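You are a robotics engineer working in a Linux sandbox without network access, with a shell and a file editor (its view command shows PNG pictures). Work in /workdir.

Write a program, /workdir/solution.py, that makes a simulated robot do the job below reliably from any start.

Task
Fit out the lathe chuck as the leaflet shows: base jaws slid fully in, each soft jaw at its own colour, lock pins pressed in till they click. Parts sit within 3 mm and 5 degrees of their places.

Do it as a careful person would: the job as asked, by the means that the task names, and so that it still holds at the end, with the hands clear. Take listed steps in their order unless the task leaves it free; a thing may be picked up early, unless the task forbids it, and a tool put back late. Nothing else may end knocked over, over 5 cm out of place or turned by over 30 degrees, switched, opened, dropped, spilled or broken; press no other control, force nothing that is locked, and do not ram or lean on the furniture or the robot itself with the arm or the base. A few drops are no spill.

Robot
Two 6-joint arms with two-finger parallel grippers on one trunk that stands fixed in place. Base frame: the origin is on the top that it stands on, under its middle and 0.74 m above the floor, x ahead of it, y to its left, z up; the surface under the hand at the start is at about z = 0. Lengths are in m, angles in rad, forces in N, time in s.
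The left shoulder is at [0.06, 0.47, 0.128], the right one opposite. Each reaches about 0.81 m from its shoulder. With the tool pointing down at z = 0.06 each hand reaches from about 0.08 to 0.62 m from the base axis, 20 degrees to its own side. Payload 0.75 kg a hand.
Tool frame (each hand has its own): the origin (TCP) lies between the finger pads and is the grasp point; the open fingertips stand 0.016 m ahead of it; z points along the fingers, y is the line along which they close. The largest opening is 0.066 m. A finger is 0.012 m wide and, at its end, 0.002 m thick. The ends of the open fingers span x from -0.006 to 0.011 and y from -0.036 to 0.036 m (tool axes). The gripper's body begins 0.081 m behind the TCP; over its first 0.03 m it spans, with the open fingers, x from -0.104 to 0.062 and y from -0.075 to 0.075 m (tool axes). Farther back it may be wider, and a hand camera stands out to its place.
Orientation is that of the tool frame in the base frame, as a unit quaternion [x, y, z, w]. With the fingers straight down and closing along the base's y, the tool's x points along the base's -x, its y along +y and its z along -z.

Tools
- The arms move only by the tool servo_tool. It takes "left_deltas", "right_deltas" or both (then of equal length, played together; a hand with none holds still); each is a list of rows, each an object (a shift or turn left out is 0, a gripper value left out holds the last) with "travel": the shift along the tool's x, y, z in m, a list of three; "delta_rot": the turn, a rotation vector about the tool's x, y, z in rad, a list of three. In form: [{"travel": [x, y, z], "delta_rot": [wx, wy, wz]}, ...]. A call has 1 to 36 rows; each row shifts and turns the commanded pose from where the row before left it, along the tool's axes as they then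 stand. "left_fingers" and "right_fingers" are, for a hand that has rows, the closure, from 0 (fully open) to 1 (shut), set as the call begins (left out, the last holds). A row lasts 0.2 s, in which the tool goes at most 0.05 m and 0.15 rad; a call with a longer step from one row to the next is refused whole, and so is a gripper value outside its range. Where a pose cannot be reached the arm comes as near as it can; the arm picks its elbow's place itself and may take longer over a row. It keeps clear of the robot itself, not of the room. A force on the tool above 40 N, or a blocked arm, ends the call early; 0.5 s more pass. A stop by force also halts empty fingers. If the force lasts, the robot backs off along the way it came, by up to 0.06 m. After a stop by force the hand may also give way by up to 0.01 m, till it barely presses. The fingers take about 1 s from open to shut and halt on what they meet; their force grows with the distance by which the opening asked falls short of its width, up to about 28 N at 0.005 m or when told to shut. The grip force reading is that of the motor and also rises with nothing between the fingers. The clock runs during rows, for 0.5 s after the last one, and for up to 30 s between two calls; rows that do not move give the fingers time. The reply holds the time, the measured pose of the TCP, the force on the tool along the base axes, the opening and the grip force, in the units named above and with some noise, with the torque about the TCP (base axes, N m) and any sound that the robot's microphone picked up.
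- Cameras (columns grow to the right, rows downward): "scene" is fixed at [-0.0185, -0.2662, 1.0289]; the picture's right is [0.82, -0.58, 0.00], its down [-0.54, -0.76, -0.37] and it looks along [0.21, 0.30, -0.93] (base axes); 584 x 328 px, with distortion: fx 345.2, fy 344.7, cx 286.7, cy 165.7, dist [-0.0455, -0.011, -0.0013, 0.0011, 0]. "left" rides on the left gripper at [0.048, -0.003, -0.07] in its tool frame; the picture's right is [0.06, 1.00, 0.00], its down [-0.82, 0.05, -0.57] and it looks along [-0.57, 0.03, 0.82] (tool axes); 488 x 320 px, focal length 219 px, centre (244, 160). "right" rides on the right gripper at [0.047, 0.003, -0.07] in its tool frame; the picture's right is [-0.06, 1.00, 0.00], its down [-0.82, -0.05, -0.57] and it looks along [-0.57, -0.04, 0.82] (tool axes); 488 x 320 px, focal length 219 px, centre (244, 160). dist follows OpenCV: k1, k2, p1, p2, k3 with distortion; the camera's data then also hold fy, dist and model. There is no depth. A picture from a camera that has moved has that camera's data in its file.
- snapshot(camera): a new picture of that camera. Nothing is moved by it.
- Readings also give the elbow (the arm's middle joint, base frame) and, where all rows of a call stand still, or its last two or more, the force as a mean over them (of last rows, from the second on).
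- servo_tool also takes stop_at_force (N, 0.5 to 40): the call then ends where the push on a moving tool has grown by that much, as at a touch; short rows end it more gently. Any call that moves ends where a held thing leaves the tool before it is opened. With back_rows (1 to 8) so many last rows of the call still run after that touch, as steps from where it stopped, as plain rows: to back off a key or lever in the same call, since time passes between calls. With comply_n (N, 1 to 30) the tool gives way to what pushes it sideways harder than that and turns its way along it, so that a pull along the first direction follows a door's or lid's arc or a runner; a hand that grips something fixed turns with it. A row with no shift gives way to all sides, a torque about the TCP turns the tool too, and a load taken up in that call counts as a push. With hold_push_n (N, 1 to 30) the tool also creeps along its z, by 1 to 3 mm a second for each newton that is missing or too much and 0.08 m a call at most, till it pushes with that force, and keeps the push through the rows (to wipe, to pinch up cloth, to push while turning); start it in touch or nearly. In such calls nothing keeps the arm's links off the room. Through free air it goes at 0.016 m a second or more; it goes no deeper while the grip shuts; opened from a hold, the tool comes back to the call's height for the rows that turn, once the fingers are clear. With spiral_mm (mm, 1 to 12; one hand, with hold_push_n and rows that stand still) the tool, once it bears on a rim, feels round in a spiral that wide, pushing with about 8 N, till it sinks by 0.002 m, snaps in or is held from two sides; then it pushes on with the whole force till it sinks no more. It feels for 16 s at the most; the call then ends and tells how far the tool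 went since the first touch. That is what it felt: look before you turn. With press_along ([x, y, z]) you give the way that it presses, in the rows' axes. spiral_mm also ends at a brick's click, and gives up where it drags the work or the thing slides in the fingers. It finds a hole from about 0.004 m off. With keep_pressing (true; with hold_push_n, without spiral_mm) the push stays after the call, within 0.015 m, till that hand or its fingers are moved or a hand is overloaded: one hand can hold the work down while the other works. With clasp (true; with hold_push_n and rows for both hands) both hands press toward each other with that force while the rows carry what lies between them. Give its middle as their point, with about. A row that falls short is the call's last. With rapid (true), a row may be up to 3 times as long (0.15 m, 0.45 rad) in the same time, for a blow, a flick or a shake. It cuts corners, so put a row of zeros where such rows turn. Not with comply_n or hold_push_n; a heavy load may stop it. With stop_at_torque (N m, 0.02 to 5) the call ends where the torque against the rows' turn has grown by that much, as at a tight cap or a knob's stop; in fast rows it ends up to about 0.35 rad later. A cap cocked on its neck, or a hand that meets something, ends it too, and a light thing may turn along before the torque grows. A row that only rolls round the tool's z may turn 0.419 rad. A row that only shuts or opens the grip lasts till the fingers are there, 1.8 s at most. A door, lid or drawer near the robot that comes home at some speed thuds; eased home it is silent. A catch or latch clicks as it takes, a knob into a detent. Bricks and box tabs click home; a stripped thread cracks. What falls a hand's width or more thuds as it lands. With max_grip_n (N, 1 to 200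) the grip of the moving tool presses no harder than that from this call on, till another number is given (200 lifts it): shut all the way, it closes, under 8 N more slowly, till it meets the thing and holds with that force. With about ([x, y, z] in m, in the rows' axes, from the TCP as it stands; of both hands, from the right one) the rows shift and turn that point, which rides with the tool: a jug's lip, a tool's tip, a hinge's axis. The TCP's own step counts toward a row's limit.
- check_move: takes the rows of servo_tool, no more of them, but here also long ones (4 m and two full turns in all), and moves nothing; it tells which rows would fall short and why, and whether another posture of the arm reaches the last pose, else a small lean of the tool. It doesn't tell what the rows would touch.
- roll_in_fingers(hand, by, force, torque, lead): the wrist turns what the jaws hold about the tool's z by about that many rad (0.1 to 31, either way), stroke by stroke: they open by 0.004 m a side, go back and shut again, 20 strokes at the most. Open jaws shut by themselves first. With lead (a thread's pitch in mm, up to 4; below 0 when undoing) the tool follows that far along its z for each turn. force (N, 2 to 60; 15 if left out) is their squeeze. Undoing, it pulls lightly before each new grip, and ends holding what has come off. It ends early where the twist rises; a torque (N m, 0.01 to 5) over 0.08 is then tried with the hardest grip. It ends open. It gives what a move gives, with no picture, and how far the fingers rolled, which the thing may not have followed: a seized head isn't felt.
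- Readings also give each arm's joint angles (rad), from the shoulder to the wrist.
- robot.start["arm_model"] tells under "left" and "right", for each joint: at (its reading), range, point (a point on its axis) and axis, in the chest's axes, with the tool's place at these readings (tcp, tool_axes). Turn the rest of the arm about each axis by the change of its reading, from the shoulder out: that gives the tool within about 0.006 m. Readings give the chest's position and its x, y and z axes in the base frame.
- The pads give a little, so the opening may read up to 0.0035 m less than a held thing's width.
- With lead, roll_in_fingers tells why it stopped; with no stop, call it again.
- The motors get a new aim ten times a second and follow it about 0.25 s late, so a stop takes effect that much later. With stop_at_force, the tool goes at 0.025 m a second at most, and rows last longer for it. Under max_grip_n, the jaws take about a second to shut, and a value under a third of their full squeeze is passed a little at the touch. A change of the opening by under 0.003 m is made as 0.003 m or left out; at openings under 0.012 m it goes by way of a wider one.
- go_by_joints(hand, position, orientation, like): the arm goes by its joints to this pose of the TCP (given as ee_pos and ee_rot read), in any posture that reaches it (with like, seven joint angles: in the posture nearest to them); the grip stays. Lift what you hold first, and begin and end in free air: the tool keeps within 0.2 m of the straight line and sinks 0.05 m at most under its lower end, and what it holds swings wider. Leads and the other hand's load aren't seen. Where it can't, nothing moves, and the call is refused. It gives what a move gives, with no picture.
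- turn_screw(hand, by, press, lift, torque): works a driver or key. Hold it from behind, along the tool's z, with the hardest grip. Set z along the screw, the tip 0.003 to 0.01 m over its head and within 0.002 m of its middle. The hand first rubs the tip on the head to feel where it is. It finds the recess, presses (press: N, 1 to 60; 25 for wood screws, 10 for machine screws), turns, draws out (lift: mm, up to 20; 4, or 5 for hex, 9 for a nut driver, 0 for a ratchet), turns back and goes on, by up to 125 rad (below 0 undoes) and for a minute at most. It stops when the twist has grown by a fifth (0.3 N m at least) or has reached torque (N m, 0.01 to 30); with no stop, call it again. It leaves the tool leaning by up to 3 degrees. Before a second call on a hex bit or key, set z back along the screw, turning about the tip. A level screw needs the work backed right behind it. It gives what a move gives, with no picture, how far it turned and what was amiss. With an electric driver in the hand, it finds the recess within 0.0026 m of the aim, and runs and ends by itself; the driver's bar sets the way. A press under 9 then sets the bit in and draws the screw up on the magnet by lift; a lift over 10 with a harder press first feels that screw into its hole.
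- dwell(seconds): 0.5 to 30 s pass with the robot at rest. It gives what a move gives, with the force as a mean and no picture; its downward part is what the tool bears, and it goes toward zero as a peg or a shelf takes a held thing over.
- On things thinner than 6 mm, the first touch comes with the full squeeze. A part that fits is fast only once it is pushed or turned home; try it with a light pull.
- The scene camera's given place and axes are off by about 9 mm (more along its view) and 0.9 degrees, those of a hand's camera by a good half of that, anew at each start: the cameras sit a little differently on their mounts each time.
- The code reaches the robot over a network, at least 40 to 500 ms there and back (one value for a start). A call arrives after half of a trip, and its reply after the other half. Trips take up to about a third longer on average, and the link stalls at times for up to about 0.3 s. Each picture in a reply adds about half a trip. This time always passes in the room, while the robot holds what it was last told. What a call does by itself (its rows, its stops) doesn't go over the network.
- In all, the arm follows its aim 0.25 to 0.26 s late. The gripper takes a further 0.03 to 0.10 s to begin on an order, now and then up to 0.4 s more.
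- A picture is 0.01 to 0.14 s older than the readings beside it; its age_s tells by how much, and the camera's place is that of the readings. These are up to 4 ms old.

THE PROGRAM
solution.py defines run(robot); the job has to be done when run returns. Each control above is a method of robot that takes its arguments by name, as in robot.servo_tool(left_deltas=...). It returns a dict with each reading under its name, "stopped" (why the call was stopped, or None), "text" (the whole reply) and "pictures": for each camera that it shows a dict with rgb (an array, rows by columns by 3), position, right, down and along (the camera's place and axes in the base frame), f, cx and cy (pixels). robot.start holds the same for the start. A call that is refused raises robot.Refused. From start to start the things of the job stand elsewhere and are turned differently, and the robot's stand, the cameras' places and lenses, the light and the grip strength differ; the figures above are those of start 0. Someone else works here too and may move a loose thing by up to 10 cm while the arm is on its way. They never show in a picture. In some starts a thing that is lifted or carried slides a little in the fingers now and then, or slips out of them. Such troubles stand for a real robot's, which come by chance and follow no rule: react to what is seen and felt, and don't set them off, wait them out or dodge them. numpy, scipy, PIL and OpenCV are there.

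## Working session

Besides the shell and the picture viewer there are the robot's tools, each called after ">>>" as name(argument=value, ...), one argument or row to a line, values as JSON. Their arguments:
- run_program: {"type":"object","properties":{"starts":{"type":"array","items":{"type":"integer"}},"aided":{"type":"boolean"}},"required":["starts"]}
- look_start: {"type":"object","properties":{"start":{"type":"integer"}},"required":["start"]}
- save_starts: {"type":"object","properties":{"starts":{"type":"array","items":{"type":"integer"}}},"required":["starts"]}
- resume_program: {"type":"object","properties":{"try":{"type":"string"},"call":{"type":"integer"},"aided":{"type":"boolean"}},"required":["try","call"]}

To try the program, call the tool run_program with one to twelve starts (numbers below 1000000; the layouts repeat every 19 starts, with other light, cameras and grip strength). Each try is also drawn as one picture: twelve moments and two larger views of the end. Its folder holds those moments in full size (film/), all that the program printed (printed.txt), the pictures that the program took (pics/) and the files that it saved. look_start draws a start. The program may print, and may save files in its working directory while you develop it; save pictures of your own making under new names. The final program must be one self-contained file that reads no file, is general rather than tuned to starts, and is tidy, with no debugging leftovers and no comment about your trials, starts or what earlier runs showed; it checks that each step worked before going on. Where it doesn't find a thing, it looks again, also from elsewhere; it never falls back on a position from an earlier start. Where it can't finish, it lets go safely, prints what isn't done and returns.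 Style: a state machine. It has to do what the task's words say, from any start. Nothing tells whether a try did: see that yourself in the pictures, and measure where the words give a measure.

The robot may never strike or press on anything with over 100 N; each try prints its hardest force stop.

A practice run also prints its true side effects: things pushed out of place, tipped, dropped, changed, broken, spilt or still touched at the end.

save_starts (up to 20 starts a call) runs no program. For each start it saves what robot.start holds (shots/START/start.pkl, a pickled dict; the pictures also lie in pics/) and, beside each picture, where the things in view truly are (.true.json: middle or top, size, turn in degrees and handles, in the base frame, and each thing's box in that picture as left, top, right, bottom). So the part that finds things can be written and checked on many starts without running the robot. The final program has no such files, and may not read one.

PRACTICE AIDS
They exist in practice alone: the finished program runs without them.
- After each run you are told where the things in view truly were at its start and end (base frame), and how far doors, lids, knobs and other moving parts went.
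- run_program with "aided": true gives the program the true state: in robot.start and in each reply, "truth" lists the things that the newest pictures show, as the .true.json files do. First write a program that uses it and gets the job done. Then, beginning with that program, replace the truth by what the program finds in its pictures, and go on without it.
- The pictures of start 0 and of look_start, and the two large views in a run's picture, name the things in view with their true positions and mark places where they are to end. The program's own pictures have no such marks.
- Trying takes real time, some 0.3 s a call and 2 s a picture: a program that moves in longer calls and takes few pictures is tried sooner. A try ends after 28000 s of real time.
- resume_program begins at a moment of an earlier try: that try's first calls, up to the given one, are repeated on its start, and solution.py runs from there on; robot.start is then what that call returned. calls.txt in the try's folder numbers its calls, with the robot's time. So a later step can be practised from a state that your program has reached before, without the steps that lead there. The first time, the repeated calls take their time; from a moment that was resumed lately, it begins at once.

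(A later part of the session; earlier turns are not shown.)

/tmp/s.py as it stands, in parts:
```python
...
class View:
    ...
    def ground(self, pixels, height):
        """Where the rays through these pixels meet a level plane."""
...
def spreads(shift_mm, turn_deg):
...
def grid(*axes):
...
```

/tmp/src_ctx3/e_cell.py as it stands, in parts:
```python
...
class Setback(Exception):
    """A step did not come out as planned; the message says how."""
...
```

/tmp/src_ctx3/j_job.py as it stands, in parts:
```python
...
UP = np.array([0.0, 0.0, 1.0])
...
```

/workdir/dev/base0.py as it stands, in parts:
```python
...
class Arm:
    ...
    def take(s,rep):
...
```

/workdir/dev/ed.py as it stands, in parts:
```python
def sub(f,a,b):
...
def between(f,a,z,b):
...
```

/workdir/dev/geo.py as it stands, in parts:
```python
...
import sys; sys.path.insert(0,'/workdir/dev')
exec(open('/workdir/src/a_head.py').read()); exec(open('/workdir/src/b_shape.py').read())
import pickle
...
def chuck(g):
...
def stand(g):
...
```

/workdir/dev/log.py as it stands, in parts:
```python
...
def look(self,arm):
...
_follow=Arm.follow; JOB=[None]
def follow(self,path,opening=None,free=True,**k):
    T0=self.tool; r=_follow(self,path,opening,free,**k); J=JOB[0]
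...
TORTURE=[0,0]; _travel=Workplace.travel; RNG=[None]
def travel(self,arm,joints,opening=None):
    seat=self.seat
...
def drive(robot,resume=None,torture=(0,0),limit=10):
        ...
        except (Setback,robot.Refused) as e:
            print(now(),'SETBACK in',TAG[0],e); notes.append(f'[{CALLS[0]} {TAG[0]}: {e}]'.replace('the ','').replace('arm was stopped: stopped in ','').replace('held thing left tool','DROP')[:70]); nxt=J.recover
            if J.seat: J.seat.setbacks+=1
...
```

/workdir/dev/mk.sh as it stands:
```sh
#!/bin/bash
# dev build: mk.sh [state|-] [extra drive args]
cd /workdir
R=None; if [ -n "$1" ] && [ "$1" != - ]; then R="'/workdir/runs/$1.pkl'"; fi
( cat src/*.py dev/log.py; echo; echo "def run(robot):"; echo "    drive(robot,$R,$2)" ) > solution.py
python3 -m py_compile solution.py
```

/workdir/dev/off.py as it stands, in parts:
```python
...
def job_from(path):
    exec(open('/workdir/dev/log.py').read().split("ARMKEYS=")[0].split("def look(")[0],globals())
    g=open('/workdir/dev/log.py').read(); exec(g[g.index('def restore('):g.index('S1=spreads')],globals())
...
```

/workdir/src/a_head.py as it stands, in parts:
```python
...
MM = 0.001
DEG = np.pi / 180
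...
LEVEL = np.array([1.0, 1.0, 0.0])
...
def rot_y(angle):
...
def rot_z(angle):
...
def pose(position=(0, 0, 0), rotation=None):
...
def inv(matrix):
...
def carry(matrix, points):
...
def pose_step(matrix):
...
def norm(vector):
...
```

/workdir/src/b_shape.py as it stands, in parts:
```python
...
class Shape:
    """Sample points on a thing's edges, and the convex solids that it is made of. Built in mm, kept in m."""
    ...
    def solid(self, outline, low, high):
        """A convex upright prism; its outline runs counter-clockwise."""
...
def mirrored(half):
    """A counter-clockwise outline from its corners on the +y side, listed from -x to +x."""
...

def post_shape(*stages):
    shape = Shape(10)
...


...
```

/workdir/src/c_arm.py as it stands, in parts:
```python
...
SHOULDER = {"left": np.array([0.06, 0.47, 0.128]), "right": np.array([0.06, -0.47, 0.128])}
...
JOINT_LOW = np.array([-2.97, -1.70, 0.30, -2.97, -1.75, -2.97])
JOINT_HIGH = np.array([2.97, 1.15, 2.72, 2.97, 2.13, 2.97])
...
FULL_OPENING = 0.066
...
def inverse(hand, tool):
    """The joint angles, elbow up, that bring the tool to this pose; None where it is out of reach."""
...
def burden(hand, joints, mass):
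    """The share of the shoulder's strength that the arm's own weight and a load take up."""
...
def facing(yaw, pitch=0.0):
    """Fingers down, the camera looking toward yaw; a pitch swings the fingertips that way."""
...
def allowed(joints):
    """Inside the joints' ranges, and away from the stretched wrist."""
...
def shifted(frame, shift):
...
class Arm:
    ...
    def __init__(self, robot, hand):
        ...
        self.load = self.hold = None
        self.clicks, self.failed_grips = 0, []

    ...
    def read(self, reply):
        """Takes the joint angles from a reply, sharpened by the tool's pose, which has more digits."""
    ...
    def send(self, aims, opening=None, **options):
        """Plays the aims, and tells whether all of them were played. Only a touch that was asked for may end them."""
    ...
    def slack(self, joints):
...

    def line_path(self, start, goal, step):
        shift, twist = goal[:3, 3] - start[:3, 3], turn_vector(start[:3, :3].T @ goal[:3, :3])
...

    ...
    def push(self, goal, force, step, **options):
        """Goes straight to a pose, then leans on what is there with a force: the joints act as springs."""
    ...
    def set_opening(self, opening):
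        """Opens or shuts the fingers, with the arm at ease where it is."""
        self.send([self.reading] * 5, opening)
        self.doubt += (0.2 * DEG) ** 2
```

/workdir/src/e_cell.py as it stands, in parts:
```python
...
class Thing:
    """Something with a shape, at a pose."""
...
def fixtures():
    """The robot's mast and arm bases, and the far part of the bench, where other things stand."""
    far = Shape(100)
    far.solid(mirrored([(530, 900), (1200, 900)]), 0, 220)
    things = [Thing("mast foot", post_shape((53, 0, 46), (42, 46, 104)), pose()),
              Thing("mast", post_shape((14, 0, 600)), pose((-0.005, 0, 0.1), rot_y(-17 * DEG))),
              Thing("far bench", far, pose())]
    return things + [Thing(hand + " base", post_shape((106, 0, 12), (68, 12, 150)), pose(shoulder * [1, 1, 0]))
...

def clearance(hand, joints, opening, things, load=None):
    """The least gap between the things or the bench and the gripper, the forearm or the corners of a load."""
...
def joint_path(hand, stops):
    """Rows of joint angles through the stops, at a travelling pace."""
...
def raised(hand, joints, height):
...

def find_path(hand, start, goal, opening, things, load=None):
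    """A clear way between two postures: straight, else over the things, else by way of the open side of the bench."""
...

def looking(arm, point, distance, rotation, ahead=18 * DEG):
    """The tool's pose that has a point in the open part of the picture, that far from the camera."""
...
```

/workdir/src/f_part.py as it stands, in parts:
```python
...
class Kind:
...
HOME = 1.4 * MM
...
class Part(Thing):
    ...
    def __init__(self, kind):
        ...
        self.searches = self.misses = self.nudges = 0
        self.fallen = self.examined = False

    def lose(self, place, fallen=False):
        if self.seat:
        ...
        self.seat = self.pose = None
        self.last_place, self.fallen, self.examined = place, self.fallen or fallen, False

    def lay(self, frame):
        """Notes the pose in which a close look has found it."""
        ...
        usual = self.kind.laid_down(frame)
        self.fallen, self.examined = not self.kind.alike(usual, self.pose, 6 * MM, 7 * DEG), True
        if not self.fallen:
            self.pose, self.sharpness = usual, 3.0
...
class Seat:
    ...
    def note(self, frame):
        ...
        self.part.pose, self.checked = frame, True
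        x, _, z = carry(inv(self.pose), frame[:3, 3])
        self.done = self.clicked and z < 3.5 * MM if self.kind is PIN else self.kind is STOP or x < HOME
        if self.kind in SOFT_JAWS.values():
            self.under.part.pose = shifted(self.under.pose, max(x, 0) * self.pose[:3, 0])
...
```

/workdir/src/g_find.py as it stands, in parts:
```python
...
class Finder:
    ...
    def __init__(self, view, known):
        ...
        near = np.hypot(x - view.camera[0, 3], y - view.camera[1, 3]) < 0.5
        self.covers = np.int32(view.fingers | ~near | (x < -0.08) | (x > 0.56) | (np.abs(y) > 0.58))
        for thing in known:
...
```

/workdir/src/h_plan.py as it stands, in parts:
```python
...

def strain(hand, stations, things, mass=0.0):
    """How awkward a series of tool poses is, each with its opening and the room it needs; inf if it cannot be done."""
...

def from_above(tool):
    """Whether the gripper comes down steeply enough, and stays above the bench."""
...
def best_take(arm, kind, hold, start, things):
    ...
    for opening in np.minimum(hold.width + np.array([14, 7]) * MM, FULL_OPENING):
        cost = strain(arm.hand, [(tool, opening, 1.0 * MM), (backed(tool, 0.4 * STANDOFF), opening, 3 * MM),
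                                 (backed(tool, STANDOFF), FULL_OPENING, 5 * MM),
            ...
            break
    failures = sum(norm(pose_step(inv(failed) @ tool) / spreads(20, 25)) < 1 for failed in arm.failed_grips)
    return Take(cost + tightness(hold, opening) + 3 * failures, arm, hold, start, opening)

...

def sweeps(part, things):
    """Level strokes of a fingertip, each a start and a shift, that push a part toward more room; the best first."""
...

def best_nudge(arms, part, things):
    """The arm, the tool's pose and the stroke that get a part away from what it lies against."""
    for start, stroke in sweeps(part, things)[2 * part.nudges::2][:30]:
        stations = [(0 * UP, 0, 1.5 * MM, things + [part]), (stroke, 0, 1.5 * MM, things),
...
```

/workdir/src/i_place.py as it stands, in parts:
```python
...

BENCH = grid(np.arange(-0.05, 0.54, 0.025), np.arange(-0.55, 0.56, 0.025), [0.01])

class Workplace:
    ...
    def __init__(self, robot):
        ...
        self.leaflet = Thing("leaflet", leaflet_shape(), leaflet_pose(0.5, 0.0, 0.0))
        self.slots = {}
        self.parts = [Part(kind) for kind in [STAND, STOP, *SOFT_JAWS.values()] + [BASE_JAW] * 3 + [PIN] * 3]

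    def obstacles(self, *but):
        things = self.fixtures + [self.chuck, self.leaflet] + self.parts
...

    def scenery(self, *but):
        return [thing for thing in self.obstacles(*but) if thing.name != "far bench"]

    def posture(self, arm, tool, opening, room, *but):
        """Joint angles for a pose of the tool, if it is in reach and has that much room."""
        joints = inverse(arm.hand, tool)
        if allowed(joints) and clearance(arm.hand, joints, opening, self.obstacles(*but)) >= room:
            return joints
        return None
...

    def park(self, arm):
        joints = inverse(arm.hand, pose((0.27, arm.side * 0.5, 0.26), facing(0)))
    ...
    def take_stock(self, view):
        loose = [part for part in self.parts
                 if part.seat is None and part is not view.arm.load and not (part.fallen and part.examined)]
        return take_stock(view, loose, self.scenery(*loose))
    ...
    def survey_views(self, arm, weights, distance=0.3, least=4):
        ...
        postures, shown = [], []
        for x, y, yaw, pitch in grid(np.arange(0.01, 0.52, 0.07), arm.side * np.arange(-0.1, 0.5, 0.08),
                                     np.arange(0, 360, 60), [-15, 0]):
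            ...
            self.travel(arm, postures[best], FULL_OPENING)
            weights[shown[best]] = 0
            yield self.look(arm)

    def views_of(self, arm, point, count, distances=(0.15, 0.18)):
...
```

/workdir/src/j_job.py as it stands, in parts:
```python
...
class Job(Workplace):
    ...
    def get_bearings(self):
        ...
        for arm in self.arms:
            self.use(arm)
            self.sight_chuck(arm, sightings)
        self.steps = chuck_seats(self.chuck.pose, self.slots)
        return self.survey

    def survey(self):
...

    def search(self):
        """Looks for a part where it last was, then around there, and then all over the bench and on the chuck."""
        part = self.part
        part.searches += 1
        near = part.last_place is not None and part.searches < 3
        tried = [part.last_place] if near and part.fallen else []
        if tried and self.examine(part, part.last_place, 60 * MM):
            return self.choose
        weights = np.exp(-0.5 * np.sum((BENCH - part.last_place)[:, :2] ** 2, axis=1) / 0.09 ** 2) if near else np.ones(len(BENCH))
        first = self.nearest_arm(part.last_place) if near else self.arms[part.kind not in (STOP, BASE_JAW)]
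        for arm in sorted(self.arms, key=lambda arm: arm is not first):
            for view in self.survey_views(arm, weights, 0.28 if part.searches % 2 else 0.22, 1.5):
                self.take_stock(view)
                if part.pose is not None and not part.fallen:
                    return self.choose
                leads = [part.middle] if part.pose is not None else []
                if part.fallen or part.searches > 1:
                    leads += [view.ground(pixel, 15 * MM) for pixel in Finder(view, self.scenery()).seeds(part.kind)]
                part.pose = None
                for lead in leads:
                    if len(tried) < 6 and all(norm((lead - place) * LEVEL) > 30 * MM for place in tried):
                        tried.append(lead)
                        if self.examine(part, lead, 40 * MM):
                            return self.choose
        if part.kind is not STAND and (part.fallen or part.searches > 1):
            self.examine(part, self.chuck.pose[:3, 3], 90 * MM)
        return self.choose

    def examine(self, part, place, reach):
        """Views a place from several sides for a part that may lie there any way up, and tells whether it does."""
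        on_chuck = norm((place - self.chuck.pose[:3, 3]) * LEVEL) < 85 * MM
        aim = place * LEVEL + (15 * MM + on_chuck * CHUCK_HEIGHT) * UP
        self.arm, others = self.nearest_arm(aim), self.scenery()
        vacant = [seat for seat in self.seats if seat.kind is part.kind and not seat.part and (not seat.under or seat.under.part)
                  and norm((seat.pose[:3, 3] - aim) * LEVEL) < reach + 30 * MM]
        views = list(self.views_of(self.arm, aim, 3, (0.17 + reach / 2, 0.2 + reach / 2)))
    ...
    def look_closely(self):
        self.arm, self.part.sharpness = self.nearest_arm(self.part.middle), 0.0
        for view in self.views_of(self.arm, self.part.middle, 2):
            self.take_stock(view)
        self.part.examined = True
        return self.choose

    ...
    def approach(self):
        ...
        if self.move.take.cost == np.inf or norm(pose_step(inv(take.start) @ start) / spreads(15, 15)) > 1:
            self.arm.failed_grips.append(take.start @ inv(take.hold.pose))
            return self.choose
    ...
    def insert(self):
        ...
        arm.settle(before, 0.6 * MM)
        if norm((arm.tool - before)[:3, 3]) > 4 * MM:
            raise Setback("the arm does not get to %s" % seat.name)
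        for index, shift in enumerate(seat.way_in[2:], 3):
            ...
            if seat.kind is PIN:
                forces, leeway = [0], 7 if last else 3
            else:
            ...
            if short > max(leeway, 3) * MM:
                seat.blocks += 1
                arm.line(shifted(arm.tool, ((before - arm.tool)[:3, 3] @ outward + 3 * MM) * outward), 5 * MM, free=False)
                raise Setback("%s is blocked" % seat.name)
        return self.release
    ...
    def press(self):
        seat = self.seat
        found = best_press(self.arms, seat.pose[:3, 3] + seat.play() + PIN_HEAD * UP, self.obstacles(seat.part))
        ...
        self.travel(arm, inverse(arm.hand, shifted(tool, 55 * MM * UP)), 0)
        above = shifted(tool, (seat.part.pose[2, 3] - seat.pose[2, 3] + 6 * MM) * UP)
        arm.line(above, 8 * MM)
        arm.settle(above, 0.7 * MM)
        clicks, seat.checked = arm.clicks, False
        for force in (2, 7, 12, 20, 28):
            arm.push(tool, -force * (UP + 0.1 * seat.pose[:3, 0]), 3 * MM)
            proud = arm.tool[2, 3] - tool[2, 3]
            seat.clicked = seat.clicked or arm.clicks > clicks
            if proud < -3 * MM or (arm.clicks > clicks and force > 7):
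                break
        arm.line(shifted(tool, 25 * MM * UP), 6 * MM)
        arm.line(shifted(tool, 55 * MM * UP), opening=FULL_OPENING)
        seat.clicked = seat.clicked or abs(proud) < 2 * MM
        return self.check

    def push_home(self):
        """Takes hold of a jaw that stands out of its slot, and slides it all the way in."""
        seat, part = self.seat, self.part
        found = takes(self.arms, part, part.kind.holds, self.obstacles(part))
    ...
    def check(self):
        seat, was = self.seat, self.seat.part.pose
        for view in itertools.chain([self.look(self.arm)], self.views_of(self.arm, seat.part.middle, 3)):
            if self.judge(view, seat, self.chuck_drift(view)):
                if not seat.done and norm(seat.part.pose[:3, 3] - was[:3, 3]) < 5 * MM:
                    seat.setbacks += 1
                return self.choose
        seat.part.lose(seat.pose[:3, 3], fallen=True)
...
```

```bash
cd /workdir && python3 - <<'E'
exec(open('/workdir/dev/ed.py').read())
# 1 arm
between('src/c_arm.py','    def follow(self','    def line_path','''    def aim_for(self, joints):
        """The aim that holds the arm at these joint angles: the shoulder sags under its burden."""
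        share = burden(self.hand, joints, self.load.kind.mass if self.load else 0.0)
        return joints - self.offsets - np.eye(6)[1] * 1.9 * DEG * share ** 2

    def follow(self, path, opening=None, free=True, **options):
        """Goes along a path of joint angles. In free air, what is left over at its end tells where the aim really is."""
        path = np.vstack([self.joints, path])
        index = np.arange(1, len(path))
        trend = path[np.minimum(index + 1, len(path) - 1)] - path[np.maximum(index - 2, 0)]
        leads = np.clip(trend / (0.08 * DEG), -1, 1) * [self.slack(joints) for joints in path[1:]]
        aims = np.array([self.aim_for(joints) for joints in path[1:]])
        done = self.send([*(aims + leads), aims[-1] + leads[-1], aims[-1]], opening, **options)
        self.doubt += (0.04 * DEG) ** 2 + (0.008 * min(np.abs(path[-1] - path[0]).max(), 1.0)) ** 2
        if done and free:
            miss, gain = self.joints - path[-1], self.doubt / (self.doubt + (0.15 * DEG) ** 2)
            stuck = (np.abs(miss) > 0.2 * DEG) & (np.abs(self.joints - path[0]) < 0.3 * np.abs(path[-1] - path[0]))
            self.aim += np.where(stuck, 0.9, gain) * miss
            self.doubt *= 1 - gain
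        return done

''')
sub('src/c_arm.py','self.send([self.reading] * 5, opening)','self.send([self.aim_for(self.joints)] * 5, opening)')
sub('src/c_arm.py','self.clicks, self.failed_grips = 0, []','self.clicks, self.failures = 0, []')
# 2 planning
between('src/h_plan.py','def strain(','def from_above','''def strain(arm, stations, things, mass=0.0):
    """How awkward a series of tool poses is, each with its opening and the room it needs; inf if it cannot be done."""
    postures, worst = [], 0.0
    for tool, _, _ in stations:
        joints = inverse(arm.hand, tool) if tool[2, 2] < -0.3 else None
        if not allowed(joints) or postures and np.abs(joints - postures[-1]).max() > 0.8:
            return np.inf
        postures.append(joints)
    for joints, (tool, opening, needed) in zip(postures, stations):
        spare = clearance(arm.hand, joints, min(opening, FULL_OPENING), things) - needed
        effort = burden(arm.hand, joints, mass)
        if spare < 0 or effort > 1:
            return np.inf
        limits = np.exp(-np.minimum(joints - JOINT_LOW, JOINT_HIGH - joints) / 0.15).sum()
        worst = max(worst, 3 * limits + 2 * np.exp(-spare / (2 * MM)) + 2 * np.exp((0.3 - joints[4]) / 0.2)
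                    + 4 * np.exp((effort - 1) / 0.03))
    tool, stretch = stations[0][0], 4 * np.exp((40 * DEG - postures[0][2]) / (9 * DEG))
    failures = sum(norm(pose_step(inv(failed) @ tool) / spreads(20, 25)) < 1 for failed in arm.failures)
    return worst + stretch + tilt_cost(tool) + 2 * failures


''')
sub('src/h_plan.py','''    failures = sum(norm(pose_step(inv(failed) @ tool) / spreads(20, 25)) < 1 for failed in arm.failed_grips)
    return Take(cost + tightness(hold, opening) + 3 * failures,''','''    return Take(cost + tightness(hold, opening),''')
s=open('/workdir/src/h_plan.py').read().replace('strain(arm.hand,','strain(arm,'); open('/workdir/src/h_plan.py','w').write(s)
s=open('/workdir/src/j_job.py').read().replace('failed_grips','failures'); open('/workdir/src/j_job.py','w').write(s)
# 7 nudge
between('src/h_plan.py','def sweeps(','def best_nudge','''def sweeps(arms, part, things):
    """Level strokes of a fingertip, each a start and a shift, that push a part to where it can be taken; best first."""
    def gaps(points):
        return np.min([thing.gaps(points) for thing in things], axis=0)

    points, moved, found = carry(part.pose, part.shape.points[::3]), copy.copy(part), []
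    middle = part.middle * LEVEL + UP * max(part.middle[2] - 4 * MM, 5 * MM)
    for yaw, length in grid(np.arange(0, 360, 15) * DEG, (25 * MM, 45 * MM)):
        ahead, left, _ = rot_z(yaw).T
        room = [gaps(points + share * length * ahead).min() for share in (0, 0.3, 0.6, 1)]
        if min(room) < min(room[0], 3 * MM) - MM:
            continue
        moved.pose = shifted(part.pose, length * ahead)
        ease = -min([take.cost for take in takes(arms, moved, part.kind.holds[::2], things)] + [15])
        for aside in np.arange(-30, 31, 2) * MM:
            line = middle + aside * left + np.arange(-55, 56)[:, None] * MM * ahead
            inside = np.flatnonzero(part.gaps(line) < 0)
            if len(inside) >= 7:
                start = line[np.argmax(part.gaps(line) < 8 * MM)]
                stroke = line[inside[0]] - start + length * ahead
                leeway = gaps(np.linspace(start, start + stroke, 8)).min()
                if leeway > 4 * MM:
                    merit = ease + (0.3 * min(room[-1], 25 * MM) + min(leeway, 8 * MM) - 0.1 * length) / MM
                    found.append((merit + 0.25 * min(len(inside), 16), start, stroke))
    return [sweep[1:] for sweep in sorted(found, key=lambda sweep: -sweep[0])]


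''')
sub('src/h_plan.py','sweeps(part, things)[2 * part.nudges::2][:30]','sweeps(arms, part, things)[part.nudges::3][:60]')
sub('src/e_cell.py','''    """The robot's mast and arm bases, and the far part of the bench, where other things stand."""
    far = Shape(100)
    far.solid(mirrored([(530, 900), (1200, 900)]), 0, 220)
''','''    """The robot's mast and arm bases."""
''')
sub('src/e_cell.py','''rot_y(-17 * DEG))),
              Thing("far bench", far, pose())]''','''rot_y(-17 * DEG)))]''')
sub('src/b_shape.py','def post_shape','''def far_bench_shape():
    """The space over the far part of the bench, where things stand that have nothing to do with the job."""
    shape = Shape(100)
    shape.solid(mirrored([(0, 900), (700, 900)]), 0, 220)
    return shape


def post_shape''')
sub('src/i_place.py','''        self.slots = {}
''','''        self.far_bench = Thing("far bench", far_bench_shape(), pose((0.53, 0, 0)))
        self.slots = {}
''')
between('src/i_place.py','    def obstacles(','    def posture(','''    def scenery(self, *but):
        things = self.fixtures + [self.chuck, self.leaflet] + self.parts
        return [thing for thing in things if thing.pose is not None and thing not in but]

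    def obstacles(self, *but):
        return self.scenery(*but) + [self.far_bench]

''')
sub('src/i_place.py','not (part.fallen and part.examined)]','not (part.fallen and part.pose is not None)]')
sub('src/f_part.py','''        self.fallen, self.examined = not self.kind.alike(usual, self.pose, 6 * MM, 7 * DEG), True
''','''        self.fallen = not self.kind.alike(usual, self.pose, 6 * MM, (12 if self.kind is PIN else 7) * DEG)
''')
sub('src/j_job.py','''        self.arm, self.part.sharpness = self.nearest_arm(self.part.middle), 0.0
        for view in self.views_of(self.arm, self.part.middle, 2):
            self.take_stock(view)
        self.part.examined = True
''','''        """Makes sure of a part and of what lies around it, and allows the gripper its own width behind it."""
        part, place = self.part, self.part.middle
        self.arm, part.sharpness, part.examined = self.nearest_arm(place), 0.0, True
        self.far_bench.pose[0, 3] = max(self.far_bench.pose[0, 3], place[0] + 90 * MM)
        for view in self.views_of(self.arm, place, 2):
            self.take_stock(view)
''')
# 3 insert
sub('src/j_job.py','''        if norm((arm.tool - before)[:3, 3]) > 4 * MM:
            raise''','''        if norm(np.cross((arm.tool - before)[:3, 3], outward)) > 5 * MM:
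            arm.failures.append(self.tool_for(seat.way_in[-1]))
            raise''')
sub('src/j_job.py','forces, leeway = [0], 7 if last else 3','forces, leeway = [0, 2], 7 if last else 3')
sub('src/j_job.py','''                seat.blocks += 1
''','''                seat.blocks += 1
                arm.failures.append(self.tool_for(seat.way_in[-1]))
''')
# 4 press
between('src/j_job.py','''        clicks, seat.checked = arm.clicks, False''','''    def push_home''','''        clicks, seat.checked = arm.clicks, False
        for force in (2, 7, 12, 18, 24):
            arm.push(tool, -force * (UP + 0.1 * seat.pose[:3, 0]), 3 * MM)
            proud, heard = arm.tool[2, 3] - tool[2, 3], arm.clicks > clicks
            seat.clicked = force >= 12 and abs(proud) < (4 if heard else 2.5) * MM
            if seat.clicked or proud < -4 * MM:
                break
        arm.line(shifted(tool, 25 * MM * UP), 6 * MM)
        arm.line(shifted(tool, 55 * MM * UP), opening=FULL_OPENING)
        if not seat.clicked:
            arm.failures.append(tool)
            raise Setback("%s has not gone home" % seat.name)
        return self.check

''')
sub('src/f_part.py','''        x, _, z = carry(inv(self.pose), frame[:3, 3])
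        self.done = self.clicked and z < 3.5 * MM if self.kind is PIN else self.kind is STOP or x < HOME
''','''        x = carry(inv(self.pose), frame[:3, 3])[0]
        self.done = self.clicked if self.kind is PIN else self.kind is STOP or x < HOME
        if self.clicked:
            self.part.pose = shifted(self.pose, self.play())
''')
sub('src/j_job.py','above = shifted(tool, (seat.part.pose[2, 3] - seat.pose[2, 3] + 6 * MM) * UP)','above = shifted(tool, (max(seat.part.pose[2, 3] - seat.pose[2, 3], 14 * MM) + 6 * MM) * UP)')
sub('src/j_job.py','''                if not seat.done and norm(seat.part.pose[:3, 3] - was[:3, 3]) < 5 * MM:
                    seat.setbacks += 1
''','''                seat.setbacks += not seat.done and seat.kind is not PIN
''')
sub('src/j_job.py','seat, was = self.seat, self.seat.part.pose','seat = self.seat')
# 5 search
sub('src/i_place.py','np.arange(-0.55, 0.56, 0.025)','np.arange(-0.7, 0.71, 0.025)')
sub('src/i_place.py','arm.side * np.arange(-0.1, 0.5, 0.08)','arm.side * np.arange(-0.1, 0.72, 0.08)')
sub('src/g_find.py','(x < -0.08) | (x > 0.56) | (np.abs(y) > 0.58))','(x < -0.06) | (x > 0.58) | (np.abs(y) > 0.73))')
between('src/j_job.py','    def search(self)','    def examine(','''    def search(self):
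        """Looks for a part where it last was, then around there, and then on the chuck and all over the bench."""
        part = self.part
        part.searches += 1
        if part.fallen and part.searches == 1 and self.examine(part, part.last_place, 60 * MM):
            return self.choose
        if part.last_place is not None and part.searches < 3:
            weights = np.exp(-0.5 * np.sum((BENCH - part.last_place)[:, :2] ** 2, axis=1) / (0.09 * part.searches) ** 2)
            first = self.nearest_arm(part.last_place)
        else:
            weights, first = np.ones(len(BENCH)), self.arms[part.kind not in (STOP, BASE_JAW)]
        thorough = part.kind is not STAND and (part.fallen or part.searches > 1)
        for arm in sorted(self.arms, key=lambda arm: arm is not first):
            for view in self.survey_views(arm, weights * (BENCH[:, 1] * arm.side > -0.15), 0.28 if part.searches % 2 else 0.22, 1.5):
                self.take_stock(view)
                if part.pose is not None and not part.fallen or thorough and self.follow_leads(part, view):
                    return self.choose
        if thorough and (part.searches > 1 or norm((part.last_place - self.chuck.pose[:3, 3]) * LEVEL) < 0.2):
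            self.examine(part, self.chuck.pose[:3, 3], 90 * MM)
        return self.choose

    def follow_leads(self, part, view):
        """Examines what looks like a part in a view, and tells whether it was there."""
        leads, part.pose = [] if part.pose is None else [part.middle], None
        for pixel in Finder(view, self.scenery()).seeds(part.kind):
            lead = view.ground(pixel, 10 * MM)
            if lead[0] > -40 * MM and all(norm(lead - other) > 30 * MM for other in part.false_leads + leads):
                leads.append(lead)
        for lead in leads:
            if self.examine(part, lead, 40 * MM):
                return True
            part.false_leads.append(lead)
        return False

''')
sub('src/f_part.py','''self.fallen or fallen, False
''','''self.fallen or fallen, False
        self.false_leads = []
''')
sub('src/f_part.py','''        self.fallen = self.examined = False
''','''        self.fallen = self.examined = False
        self.false_leads = []
''')
# 6 paths
between('src/e_cell.py','def find_path(','def looking','''def roundabout(hand, start, goal, clear):
    """Stops that join two postures, from trees of clear ways that grow at random from both; None if they do not meet."""
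    chance, side, trees = np.random.default_rng(0), np.sign(SHOULDER[hand][1]), ([[start]], [[goal]])
    for attempt in range(500):
        own, other = trees[attempt % 2], trees[1 - attempt % 2]
        x, y, z, yaw, pitch = chance.uniform((-0.1, -0.1, 0.1, -np.pi, -0.4), (0.5, 0.7, 0.35, np.pi, 0.4))
        target = inverse(hand, pose((x, side * y, z), facing(yaw, pitch)))
        if allowed(target):
            branch = min(own, key=lambda branch: norm(branch[-1] - target))
            tip = branch[-1] + chance.uniform(0.1, 1) * (target - branch[-1])
            if clear([branch[-1], tip]):
                own.append(branch + [tip])
                meeting = min(other, key=lambda branch: norm(branch[-1] - tip))
                if clear([tip, meeting[-1]]):
                    return (own[-1] + meeting[::-1])[::1 if own is trees[0] else -1]
    return None


def find_path(hand, start, goal, opening, things, load=None):
    """A clear way between two postures: straight, else over the things, else round them. None if there is none."""
    def room(joints):
        return clearance(hand, joints, opening, things, load)

    def clear(stops):
        return all(room(joints) >= needed for joints in joint_path(hand, stops))

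    needed = min(20 * MM, room(start) - 1.5 * MM, room(goal) - 1.5 * MM)
    side = np.sign(SHOULDER[hand][1])
    detours = [inverse(hand, pose((x, side * y, 0.24), facing(-side * 45 * DEG)))
               for x, y in ((0.25, 0.2), (0.3, 0.35), (0.2, 0.1))]
    for detour in [[]] + [[joints] for joints in detours]:
        for height in (0.0, 0.1, 0.14, 0.18, 0.23, 0.3):
            stops = [start, raised(hand, start, height), *detour, raised(hand, goal, height), goal]
            if clear(stops):
                return joint_path(hand, stops)
    stops = roundabout(hand, start, goal, clear)
    return stops and joint_path(hand, stops)


''')
between('src/i_place.py','    def travel(','    def park(','''    def way_to(self, arm, joints, opening):
        load = None if arm.load is None else carry(arm.hold, np.vstack([arm.load.corners, arm.load.shape.points[::6]]))
        return find_path(arm.hand, arm.joints, joints, max(arm.opening, opening or 0), self.obstacles(arm.load), load)

    def travel(self, arm, joints, opening=None):
        path = self.way_to(arm, joints, opening)
        if path is None:
            raise Setback("there is no clear way for the %s arm" % arm.hand)
        arm.follow(path, opening)

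    def view_from(self, arm, joints):
        """Yields the view from a posture, if the arm can get there."""
        self.use(arm)
        path = self.way_to(arm, joints, FULL_OPENING)
        if path is not None:
            arm.follow(path, FULL_OPENING)
            yield self.look(arm)

''')
sub('src/i_place.py','''            self.use(arm)
            self.travel(arm, postures[best], FULL_OPENING)
            weights[shown[best]] = 0
            yield self.look(arm)
''','''            weights[shown[best]] = 0
            yield from self.view_from(arm, postures[best])
''')
sub('src/i_place.py','''            self.use(arm)
            self.travel(arm, joints, FULL_OPENING)
            yield self.look(arm)
''','''            yield from self.view_from(arm, joints)
''')
sub('dev/log.py',"'SETBACK in',TAG[0],e)","'SETBACK in',TAG[0],str(e)[:110])")
E
cat > /tmp/d.py <<'E'
exec(open('/workdir/dev/off.py').read())
J=job_from('018_start2/state556'); a=J.arms[0]; t=time.time()
p=J.way_to(a,inverse(a.hand, pose((0.27, a.side * 0.5, 0.26), facing(0))),None); print(p and len(p),time.time()-t)
for st in ('017_start8/state330','017_start15/state309','018_start15/state344'):
    J=job_from(st)
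    for p in J.parts:
        if p.kind is PIN and not p.seat and p.pose is not None:
            J.far_bench.pose[0,3]=max(.53,p.middle[0]+.09)
            th=J.obstacles(p); t=time.time(); print(st,len(takes(J.arms,p,PIN.all_holds,th)))
            a,T,s=best_nudge(J.arms,p,th); print(a.hand,T[2,:3],s/MM,carry(inv(p.pose),carry(T,[.0035,0,.016]))/MM,time.time()-t)
E
python3 /tmp/d.py; grep -n "0.56\b\|np.abs(y) < 0.46" src/*.py | cut -c1-120
```

```text
63 0.6164448261260986
017_start8/state330 0
right [ 0.   0.3 -0.9] [-48.5 -28.    0. ] [ 6.1 10.1 23.4] 2.173049211502075
017_start15/state309 1
right [-0.3 -0.3 -0.9] [ 23.3 -23.3   0. ] [ -2.   15.1 -26.2] 2.844956636428833
018_start15/state344 15
right [ 0.   0.3 -0.9] [ -8.5 -31.9   0. ] [ 4.9 -0.5 23.2] 2.504634380340576
src/j_job.py:44:            for view in self.survey_views(arm, 1.0 * ((y * arm.side > -0.01) & (np.abs(y) < 0.46) & (x >
```

```bash
cd /workdir && dev/mk.sh - "(0.4,0.085),14"
```

```text
(no output)
```

>>> run_program(
  starts=[3,4,6,7,10,15],
)

```text
start 3: the program ran to its end; ended at 2239 s after 727 calls; force stops 0; side effects: none; picture: runs/019_start3/film.png
truly, at the start (base frame, m): brass work stop middle [0.221, 0.381, 0.022], turned -52.0 degrees; base jaw middle [0.074, 0.115, 0.02], turned -157.0 degrees; red soft jaw middle [0.267, -0.209, 0.012], turned -77.0 degrees; base jaw middle [0.095, 0.237, 0.02], turned 84.0 degrees; blue soft jaw middle [0.36, -0.133, 0.012], turned -62.0 degrees; base jaw middle [0.385, 0.276, 0.02], turned 157.0 degrees; green soft jaw middle [0.114, -0.117, 0.012], turned 141.0 degrees; lock pin middle [0.156, -0.26, 0.007], turned 112.0 degrees; lock pin middle [0.207, -0.241, 0.007], turned 41.0 degrees; lock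 pin middle [0.275, -0.27, 0.007], turned -131.0 degrees; leaflet middle [0.531, -0.062, 0.133], turned -99.0 degrees; black pin stand middle [0.255, -0.305, 0.02], turned -90.0 degrees
truly, at the end (base frame, m): brass work stop middle [0.245, 0.0, 0.076], turned 145.0 degrees; base jaw middle [0.438, -0.389, 0.013], turned -180.0 degrees; red soft jaw middle [0.267, -0.209, 0.012], turned -77.0 degrees; base jaw middle [0.095, 0.237, 0.02], turned 84.0 degrees; blue soft jaw middle [0.384, -0.126, 0.012], turned -21.0 degrees; base jaw middle [0.385, 0.276, 0.02], turned 157.0 degrees; green soft jaw middle [0.114, -0.117, 0.012], turned 141.0 degrees; lock pin middle [0.156, -0.26, 0.007], turned 112.0 degrees; lock pin middle [0.207, -0.241, 0.007], turned 41.0 degrees; lock pin middle [0.275, -0.27, 0.007], turned -131.0 degrees; safety goggles middle [0.62, -0.5, 0.037], turned -102.0 degrees; black pin stand middle [0.255, -0.305, 0.02], turned -90.0 degrees; leaflet middle [0.531, -0.062, 0.133], turned -99.0 degrees; oil can middle [0.62, 0.501, 0.093], turned -70.0 degrees
+--------- [82 bring: torture] search relay search [181 insert: base jaw at blue is blocked] [204 check: base jaw at blue is not in its place] search relay search relay search relay search relay search relay search relay search relay search relay search relay search relay search relay search relay search relay search relay search relay search relay search

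start 4: the program ran to its end; ended at 1472 s after 594 calls; force stops 0; side effects: none; picture: runs/019_start4/film.png
truly, at the start (base frame, m): brass work stop middle [0.321, 0.254, 0.022], turned 13.0 degrees; base jaw middle [0.032, 0.235, 0.02], turned 100.0 degrees; red soft jaw middle [0.282, -0.104, 0.012], turned 83.0 degrees; base jaw middle [0.133, 0.208, 0.02], turned -131.0 degrees; blue soft jaw middle [0.323, -0.185, 0.012], turned -36.0 degrees; base jaw middle [0.232, 0.274, 0.02], turned -49.0 degrees; green soft jaw middle [0.027, -0.128, 0.012], turned 139.0 degrees; lock pin middle [0.146, -0.312, 0.007], turned -69.0 degrees; lock pin middle [0.225, -0.34, 0.007], turned -114.0 degrees; lock pin middle [0.317, -0.296, 0.007], turned -57.0 degrees; safety goggles middle [0.57, -0.45, 0.037], turned -102.0 degrees; leaflet middle [0.524, -0.024, 0.133], turned -75.0 degrees; black pin stand middle [0.205, -0.255, 0.02], turned -90.0 degrees
truly, at the end (base frame, m): brass work stop middle [0.195, 0.05, 0.076], turned 0.0 degrees; base jaw middle [0.141, 0.05, 0.074], turned -180.0 degrees; red soft jaw middle [0.143, 0.05, 0.092], turned -180.0 degrees; base jaw middle [0.222, 0.003, 0.074], turned -60.0 degrees; blue soft jaw middle [0.221, 0.004, 0.092], turned -60.0 degrees; base jaw middle [0.222, 0.097, 0.074], turned 60.0 degrees; green soft jaw middle [0.221, 0.095, 0.092], turned 60.0 degrees; lock pin middle [0.221, 0.095, 0.097], turned -3.0 degrees; lock pin middle [0.143, 0.05, 0.097], turned -33.0 degrees; lock pin middle [0.221, 0.004, 0.097], turned -11.0 degrees; black pin stand middle [0.205, -0.255, 0.02], turned -90.0 degrees; safety goggles middle [0.57, -0.45, 0.037], turned -102.0 degrees; oil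 can middle [0.57, 0.55, 0.093], turned -70.0 degrees
++++++++++ [238 bring: torture] search relay [318 bring: torture] search nudge search relay nudge search relay [468 bring: torture] search nudge search nudge search relay

start 6: the program ran to its end; ended at 3490 s after 1196 calls; force stops 0; side effects: ch jaw2 on the floor; picture: runs/019_start6/film.png
truly, at the start (base frame, m): brass work stop middle [0.376, 0.285, 0.022], turned 144.0 degrees; base jaw middle [0.148, 0.133, 0.02], turned -106.0 degrees; red soft jaw middle [0.35, -0.087, 0.012], turned -98.0 degrees; base jaw middle [0.298, 0.235, 0.02], turned -134.0 degrees; blue soft jaw middle [0.382, -0.222, 0.012], turned -3.0 degrees; base jaw middle [0.406, 0.162, 0.02], turned 72.0 degrees; green soft jaw middle [0.192, -0.049, 0.012], turned 146.0 degrees; lock pin middle [0.217, -0.304, 0.007], turned 149.0 degrees; lock pin middle [0.202, -0.236, 0.032], turned -92.0 degrees; lock pin middle [0.409, -0.27, 0.007], turned 67.0 degrees; black pin stand middle [0.202, -0.236, 0.02], turned -92.0 degrees; leaflet middle [0.599, 0.004, 0.133], turned -87.0 degrees; safety goggles middle [0.67, -0.45, 0.037], turned -102.0 degrees
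truly, at the end (base frame, m): brass work stop middle [0.295, 0.05, 0.076], turned 122.0 degrees; base jaw middle [0.322, 0.097, 0.074], turned 60.0 degrees; red soft jaw middle [0.35, -0.087, 0.012], turned -98.0 degrees; base jaw middle [0.322, 0.003, 0.074], turned -60.0 degrees; blue soft jaw middle [0.382, -0.222, 0.012], turned -3.0 degrees; green soft jaw middle [0.192, -0.049, 0.012], turned 146.0 degrees; lock pin middle [0.217, -0.304, 0.007], turned 149.0 degrees; lock pin middle [0.202, -0.236, 0.032], turned -92.0 degrees; lock pin middle [0.409, -0.27, 0.007], turned 67.0 degrees; black pin stand middle [0.202, -0.236, 0.02], turned -92.0 degrees; safety goggles middle [0.67, -0.45, 0.037], turned -102.0 degrees
+-++------ search [146 insert: base jaw at green is blocked] [174 bring: torture] search search search search search relay [676 approach: base jaw is not where it was] search search search search search

start 7: the program ran to its end; ended at 596 s after 225 calls; force stops 0; side effects: ch jaw0 is still touched; picture: runs/019_start7/film.png
truly, at the start (base frame, m): brass work stop middle [0.103, 0.32, 0.022], turned 37.0 degrees; base jaw middle [0.058, 0.134, 0.02], turned 37.0 degrees; red soft jaw middle [0.196, -0.19, 0.012], turned 15.0 degrees; base jaw middle [0.193, 0.264, 0.02], turned 141.0 degrees; blue soft jaw middle [0.319, -0.096, 0.012], turned 96.0 degrees; base jaw middle [0.287, 0.268, 0.02], turned 32.0 degrees; green soft jaw middle [0.169, -0.09, 0.012], turned 173.0 degrees; lock pin middle [0.17, -0.311, 0.007], turned 26.0 degrees; lock pin middle [0.206, -0.347, 0.007], turned 111.0 degrees; lock pin middle [0.33, -0.254, 0.007], turned -92.0 degrees; leaflet middle [0.543, 0.059, 0.133],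 turned -107.0 degrees; black pin stand middle [0.205, -0.255, 0.02], turned -90.0 degrees
truly, at the end (base frame, m): brass work stop middle [0.195, 0.05, 0.076], turned 152.0 degrees; base jaw middle [0.062, 0.024, 0.025], turned -76.0 degrees; red soft jaw middle [0.196, -0.19, 0.012], turned 15.0 degrees; base jaw middle [0.141, 0.05, 0.074], turned 180.0 degrees; blue soft jaw middle [0.319, -0.096, 0.012], turned 96.0 degrees; base jaw middle [0.222, 0.003, 0.074], turned -60.0 degrees; green soft jaw middle [0.169, -0.09, 0.012], turned 173.0 degrees; lock pin middle [0.17, -0.311, 0.007], turned 26.0 degrees; lock pin middle [0.206, -0.347, 0.007], turned 111.0 degrees; lock pin middle [0.33, -0.254, 0.007], turned -92.0 degrees; black pin stand middle [0.205, -0.255, 0.02], turned -90.0 degrees; safety goggles middle [0.57, -0.45, 0.037], turned -102.0 degrees; oil can middle [0.57, 0.551, 0.093], turned -70.0 degrees
++-+------ [94 bring: torture] search [122 insert: base jaw at blue is blocked] [151 bring: torture] search relay search nudge [224 nudge: base jaw lies where fingers cannot get at it] nudge [224 nudge: base jaw lies where fingers cannot get at it] nudge [224 nudge: base jaw lies where fingers cannot get at it] nudge [224 nudge: base jaw lies where fingers cannot get at it] nudge [224 nudge: base jaw lies where fingers cannot get at it] nudge [224 nudge: base jaw lies where fingers cannot get at it] nudge [224 nudge: base jaw lies where fingers cannot get at it]

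start 10: the program ran to its end; ended at 2132 s after 742 calls; force stops 0; side effects: none; picture: runs/019_start10/film.png
truly, at the start (base frame, m): brass work stop middle [0.115, 0.247, 0.022], turned 168.0 degrees; base jaw middle [0.193, 0.159, 0.02], turned -49.0 degrees; red soft jaw middle [0.34, -0.104, 0.012], turned 83.0 degrees; base jaw middle [0.308, 0.219, 0.02], turned 15.0 degrees; blue soft jaw middle [0.428, -0.039, 0.012], turned 85.0 degrees; base jaw middle [0.319, 0.323, 0.02], turned -85.0 degrees; green soft jaw middle [0.083, -0.071, 0.012], turned 15.0 degrees; lock pin middle [0.158, -0.239, 0.007], turned 32.0 degrees; lock pin middle [0.319, -0.203, 0.007], turned -56.0 degrees; lock pin middle [0.444, -0.246, 0.007], turned -117.0 degrees; black pin stand middle [0.227, -0.264, 0.02], turned -89.0 degrees; leaflet middle [0.62, 0.048, 0.133], turned -88.0 degrees
truly, at the end (base frame, m): brass work stop middle [0.295, 0.05, 0.076], turned 46.0 degrees; base jaw middle [0.241, 0.05, 0.074], turned -180.0 degrees; red soft jaw middle [0.242, 0.05, 0.092], turned -180.0 degrees; blue soft jaw middle [0.321, 0.005, 0.092], turned -60.0 degrees; base jaw middle [0.322, 0.003, 0.074], turned -60.0 degrees; green soft jaw middle [0.321, 0.096, 0.092], turned 60.0 degrees; lock pin middle [0.158, -0.239, 0.007], turned 32.0 degrees; lock pin middle [0.321, 0.005, 0.097], turned -4.0 degrees; lock pin middle [0.321, 0.096, 0.097], turned -137.0 degrees; black pin stand middle [0.227, -0.264, 0.02], turned -89.0 degrees
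+++++++-++ search [92 bring: torture] search [156 bring: torture] search relay search relay search [324 bring: torture] search [383 bring: torture] search relay search [496 bring: torture] search relay relay [604 approach: lock pin is not where it was] search search relay [624 approach: lock pin is not where it was] search relay [639 approach: lock pin is not where it was] search relay [654 approach: lock pin is not where it was] search relay [669 approach: lock pin is not where it was] search relay [684 approach: lock pin is not where it was] search relay [699 approach: lock pin is not where it was] search relay [714 approach: lock pin is not where it was] search relay [729 approach: lock pin is not where it was] search

start 15: the program ran to its end; ended at 1394 s after 598 calls; force stops 0; side effects: none; picture: runs/019_start15/film.png
truly, at the start (base frame, m): brass work stop middle [0.156, 0.234, 0.022], turned 177.0 degrees; base jaw middle [0.103, 0.003, 0.02], turned 25.0 degrees; red soft jaw middle [0.237, -0.19, 0.012], turned 46.0 degrees; base jaw middle [0.276, 0.138, 0.02], turned -116.0 degrees; blue soft jaw middle [0.338, -0.193, 0.012], turned -138.0 degrees; base jaw middle [0.37, 0.232, 0.02], turned -97.0 degrees; green soft jaw middle [0.12, -0.192, 0.012], turned 30.0 degrees; lock pin middle [0.258, -0.407, 0.007], turned 119.0 degrees; lock pin middle [0.3, -0.281, 0.007], turned 151.0 degrees; lock pin middle [0.461, -0.375, 0.007], turned -126.0 degrees; black pin stand middle [0.4, -0.324, 0.02], turned -122.0 degrees
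truly, at the end (base frame, m): brass work stop middle [0.161, 0.179, 0.016], turned 107.0 degrees; base jaw middle [0.103, 0.003, 0.02], turned 25.0 degrees; red soft jaw middle [0.237, -0.19, 0.012], turned 46.0 degrees; base jaw middle [0.346, 0.089, 0.02], turned -113.0 degrees; blue soft jaw middle [0.338, -0.193, 0.012], turned -138.0 degrees; base jaw middle [0.37, 0.232, 0.02], turned -97.0 degrees; green soft jaw middle [0.12, -0.192, 0.012], turned 30.0 degrees; lock pin middle [0.258, -0.407, 0.007], turned 119.0 degrees; lock pin middle [0.3, -0.281, 0.007], turned 151.0 degrees; lock pin middle [0.461, -0.375, 0.007], turned -126.0 degrees; black pin stand middle [0.4, -0.324, 0.02], turned -122.0 degrees; safety goggles middle [0.67, -0.55, 0.037], turned -102.0 degrees
---------- [78 bring: torture] search relay search relay search relay search relay search relay search relay search relay search relay search relay search relay search relay search relay search relay search relay search relay search relay search relay search relay search
```

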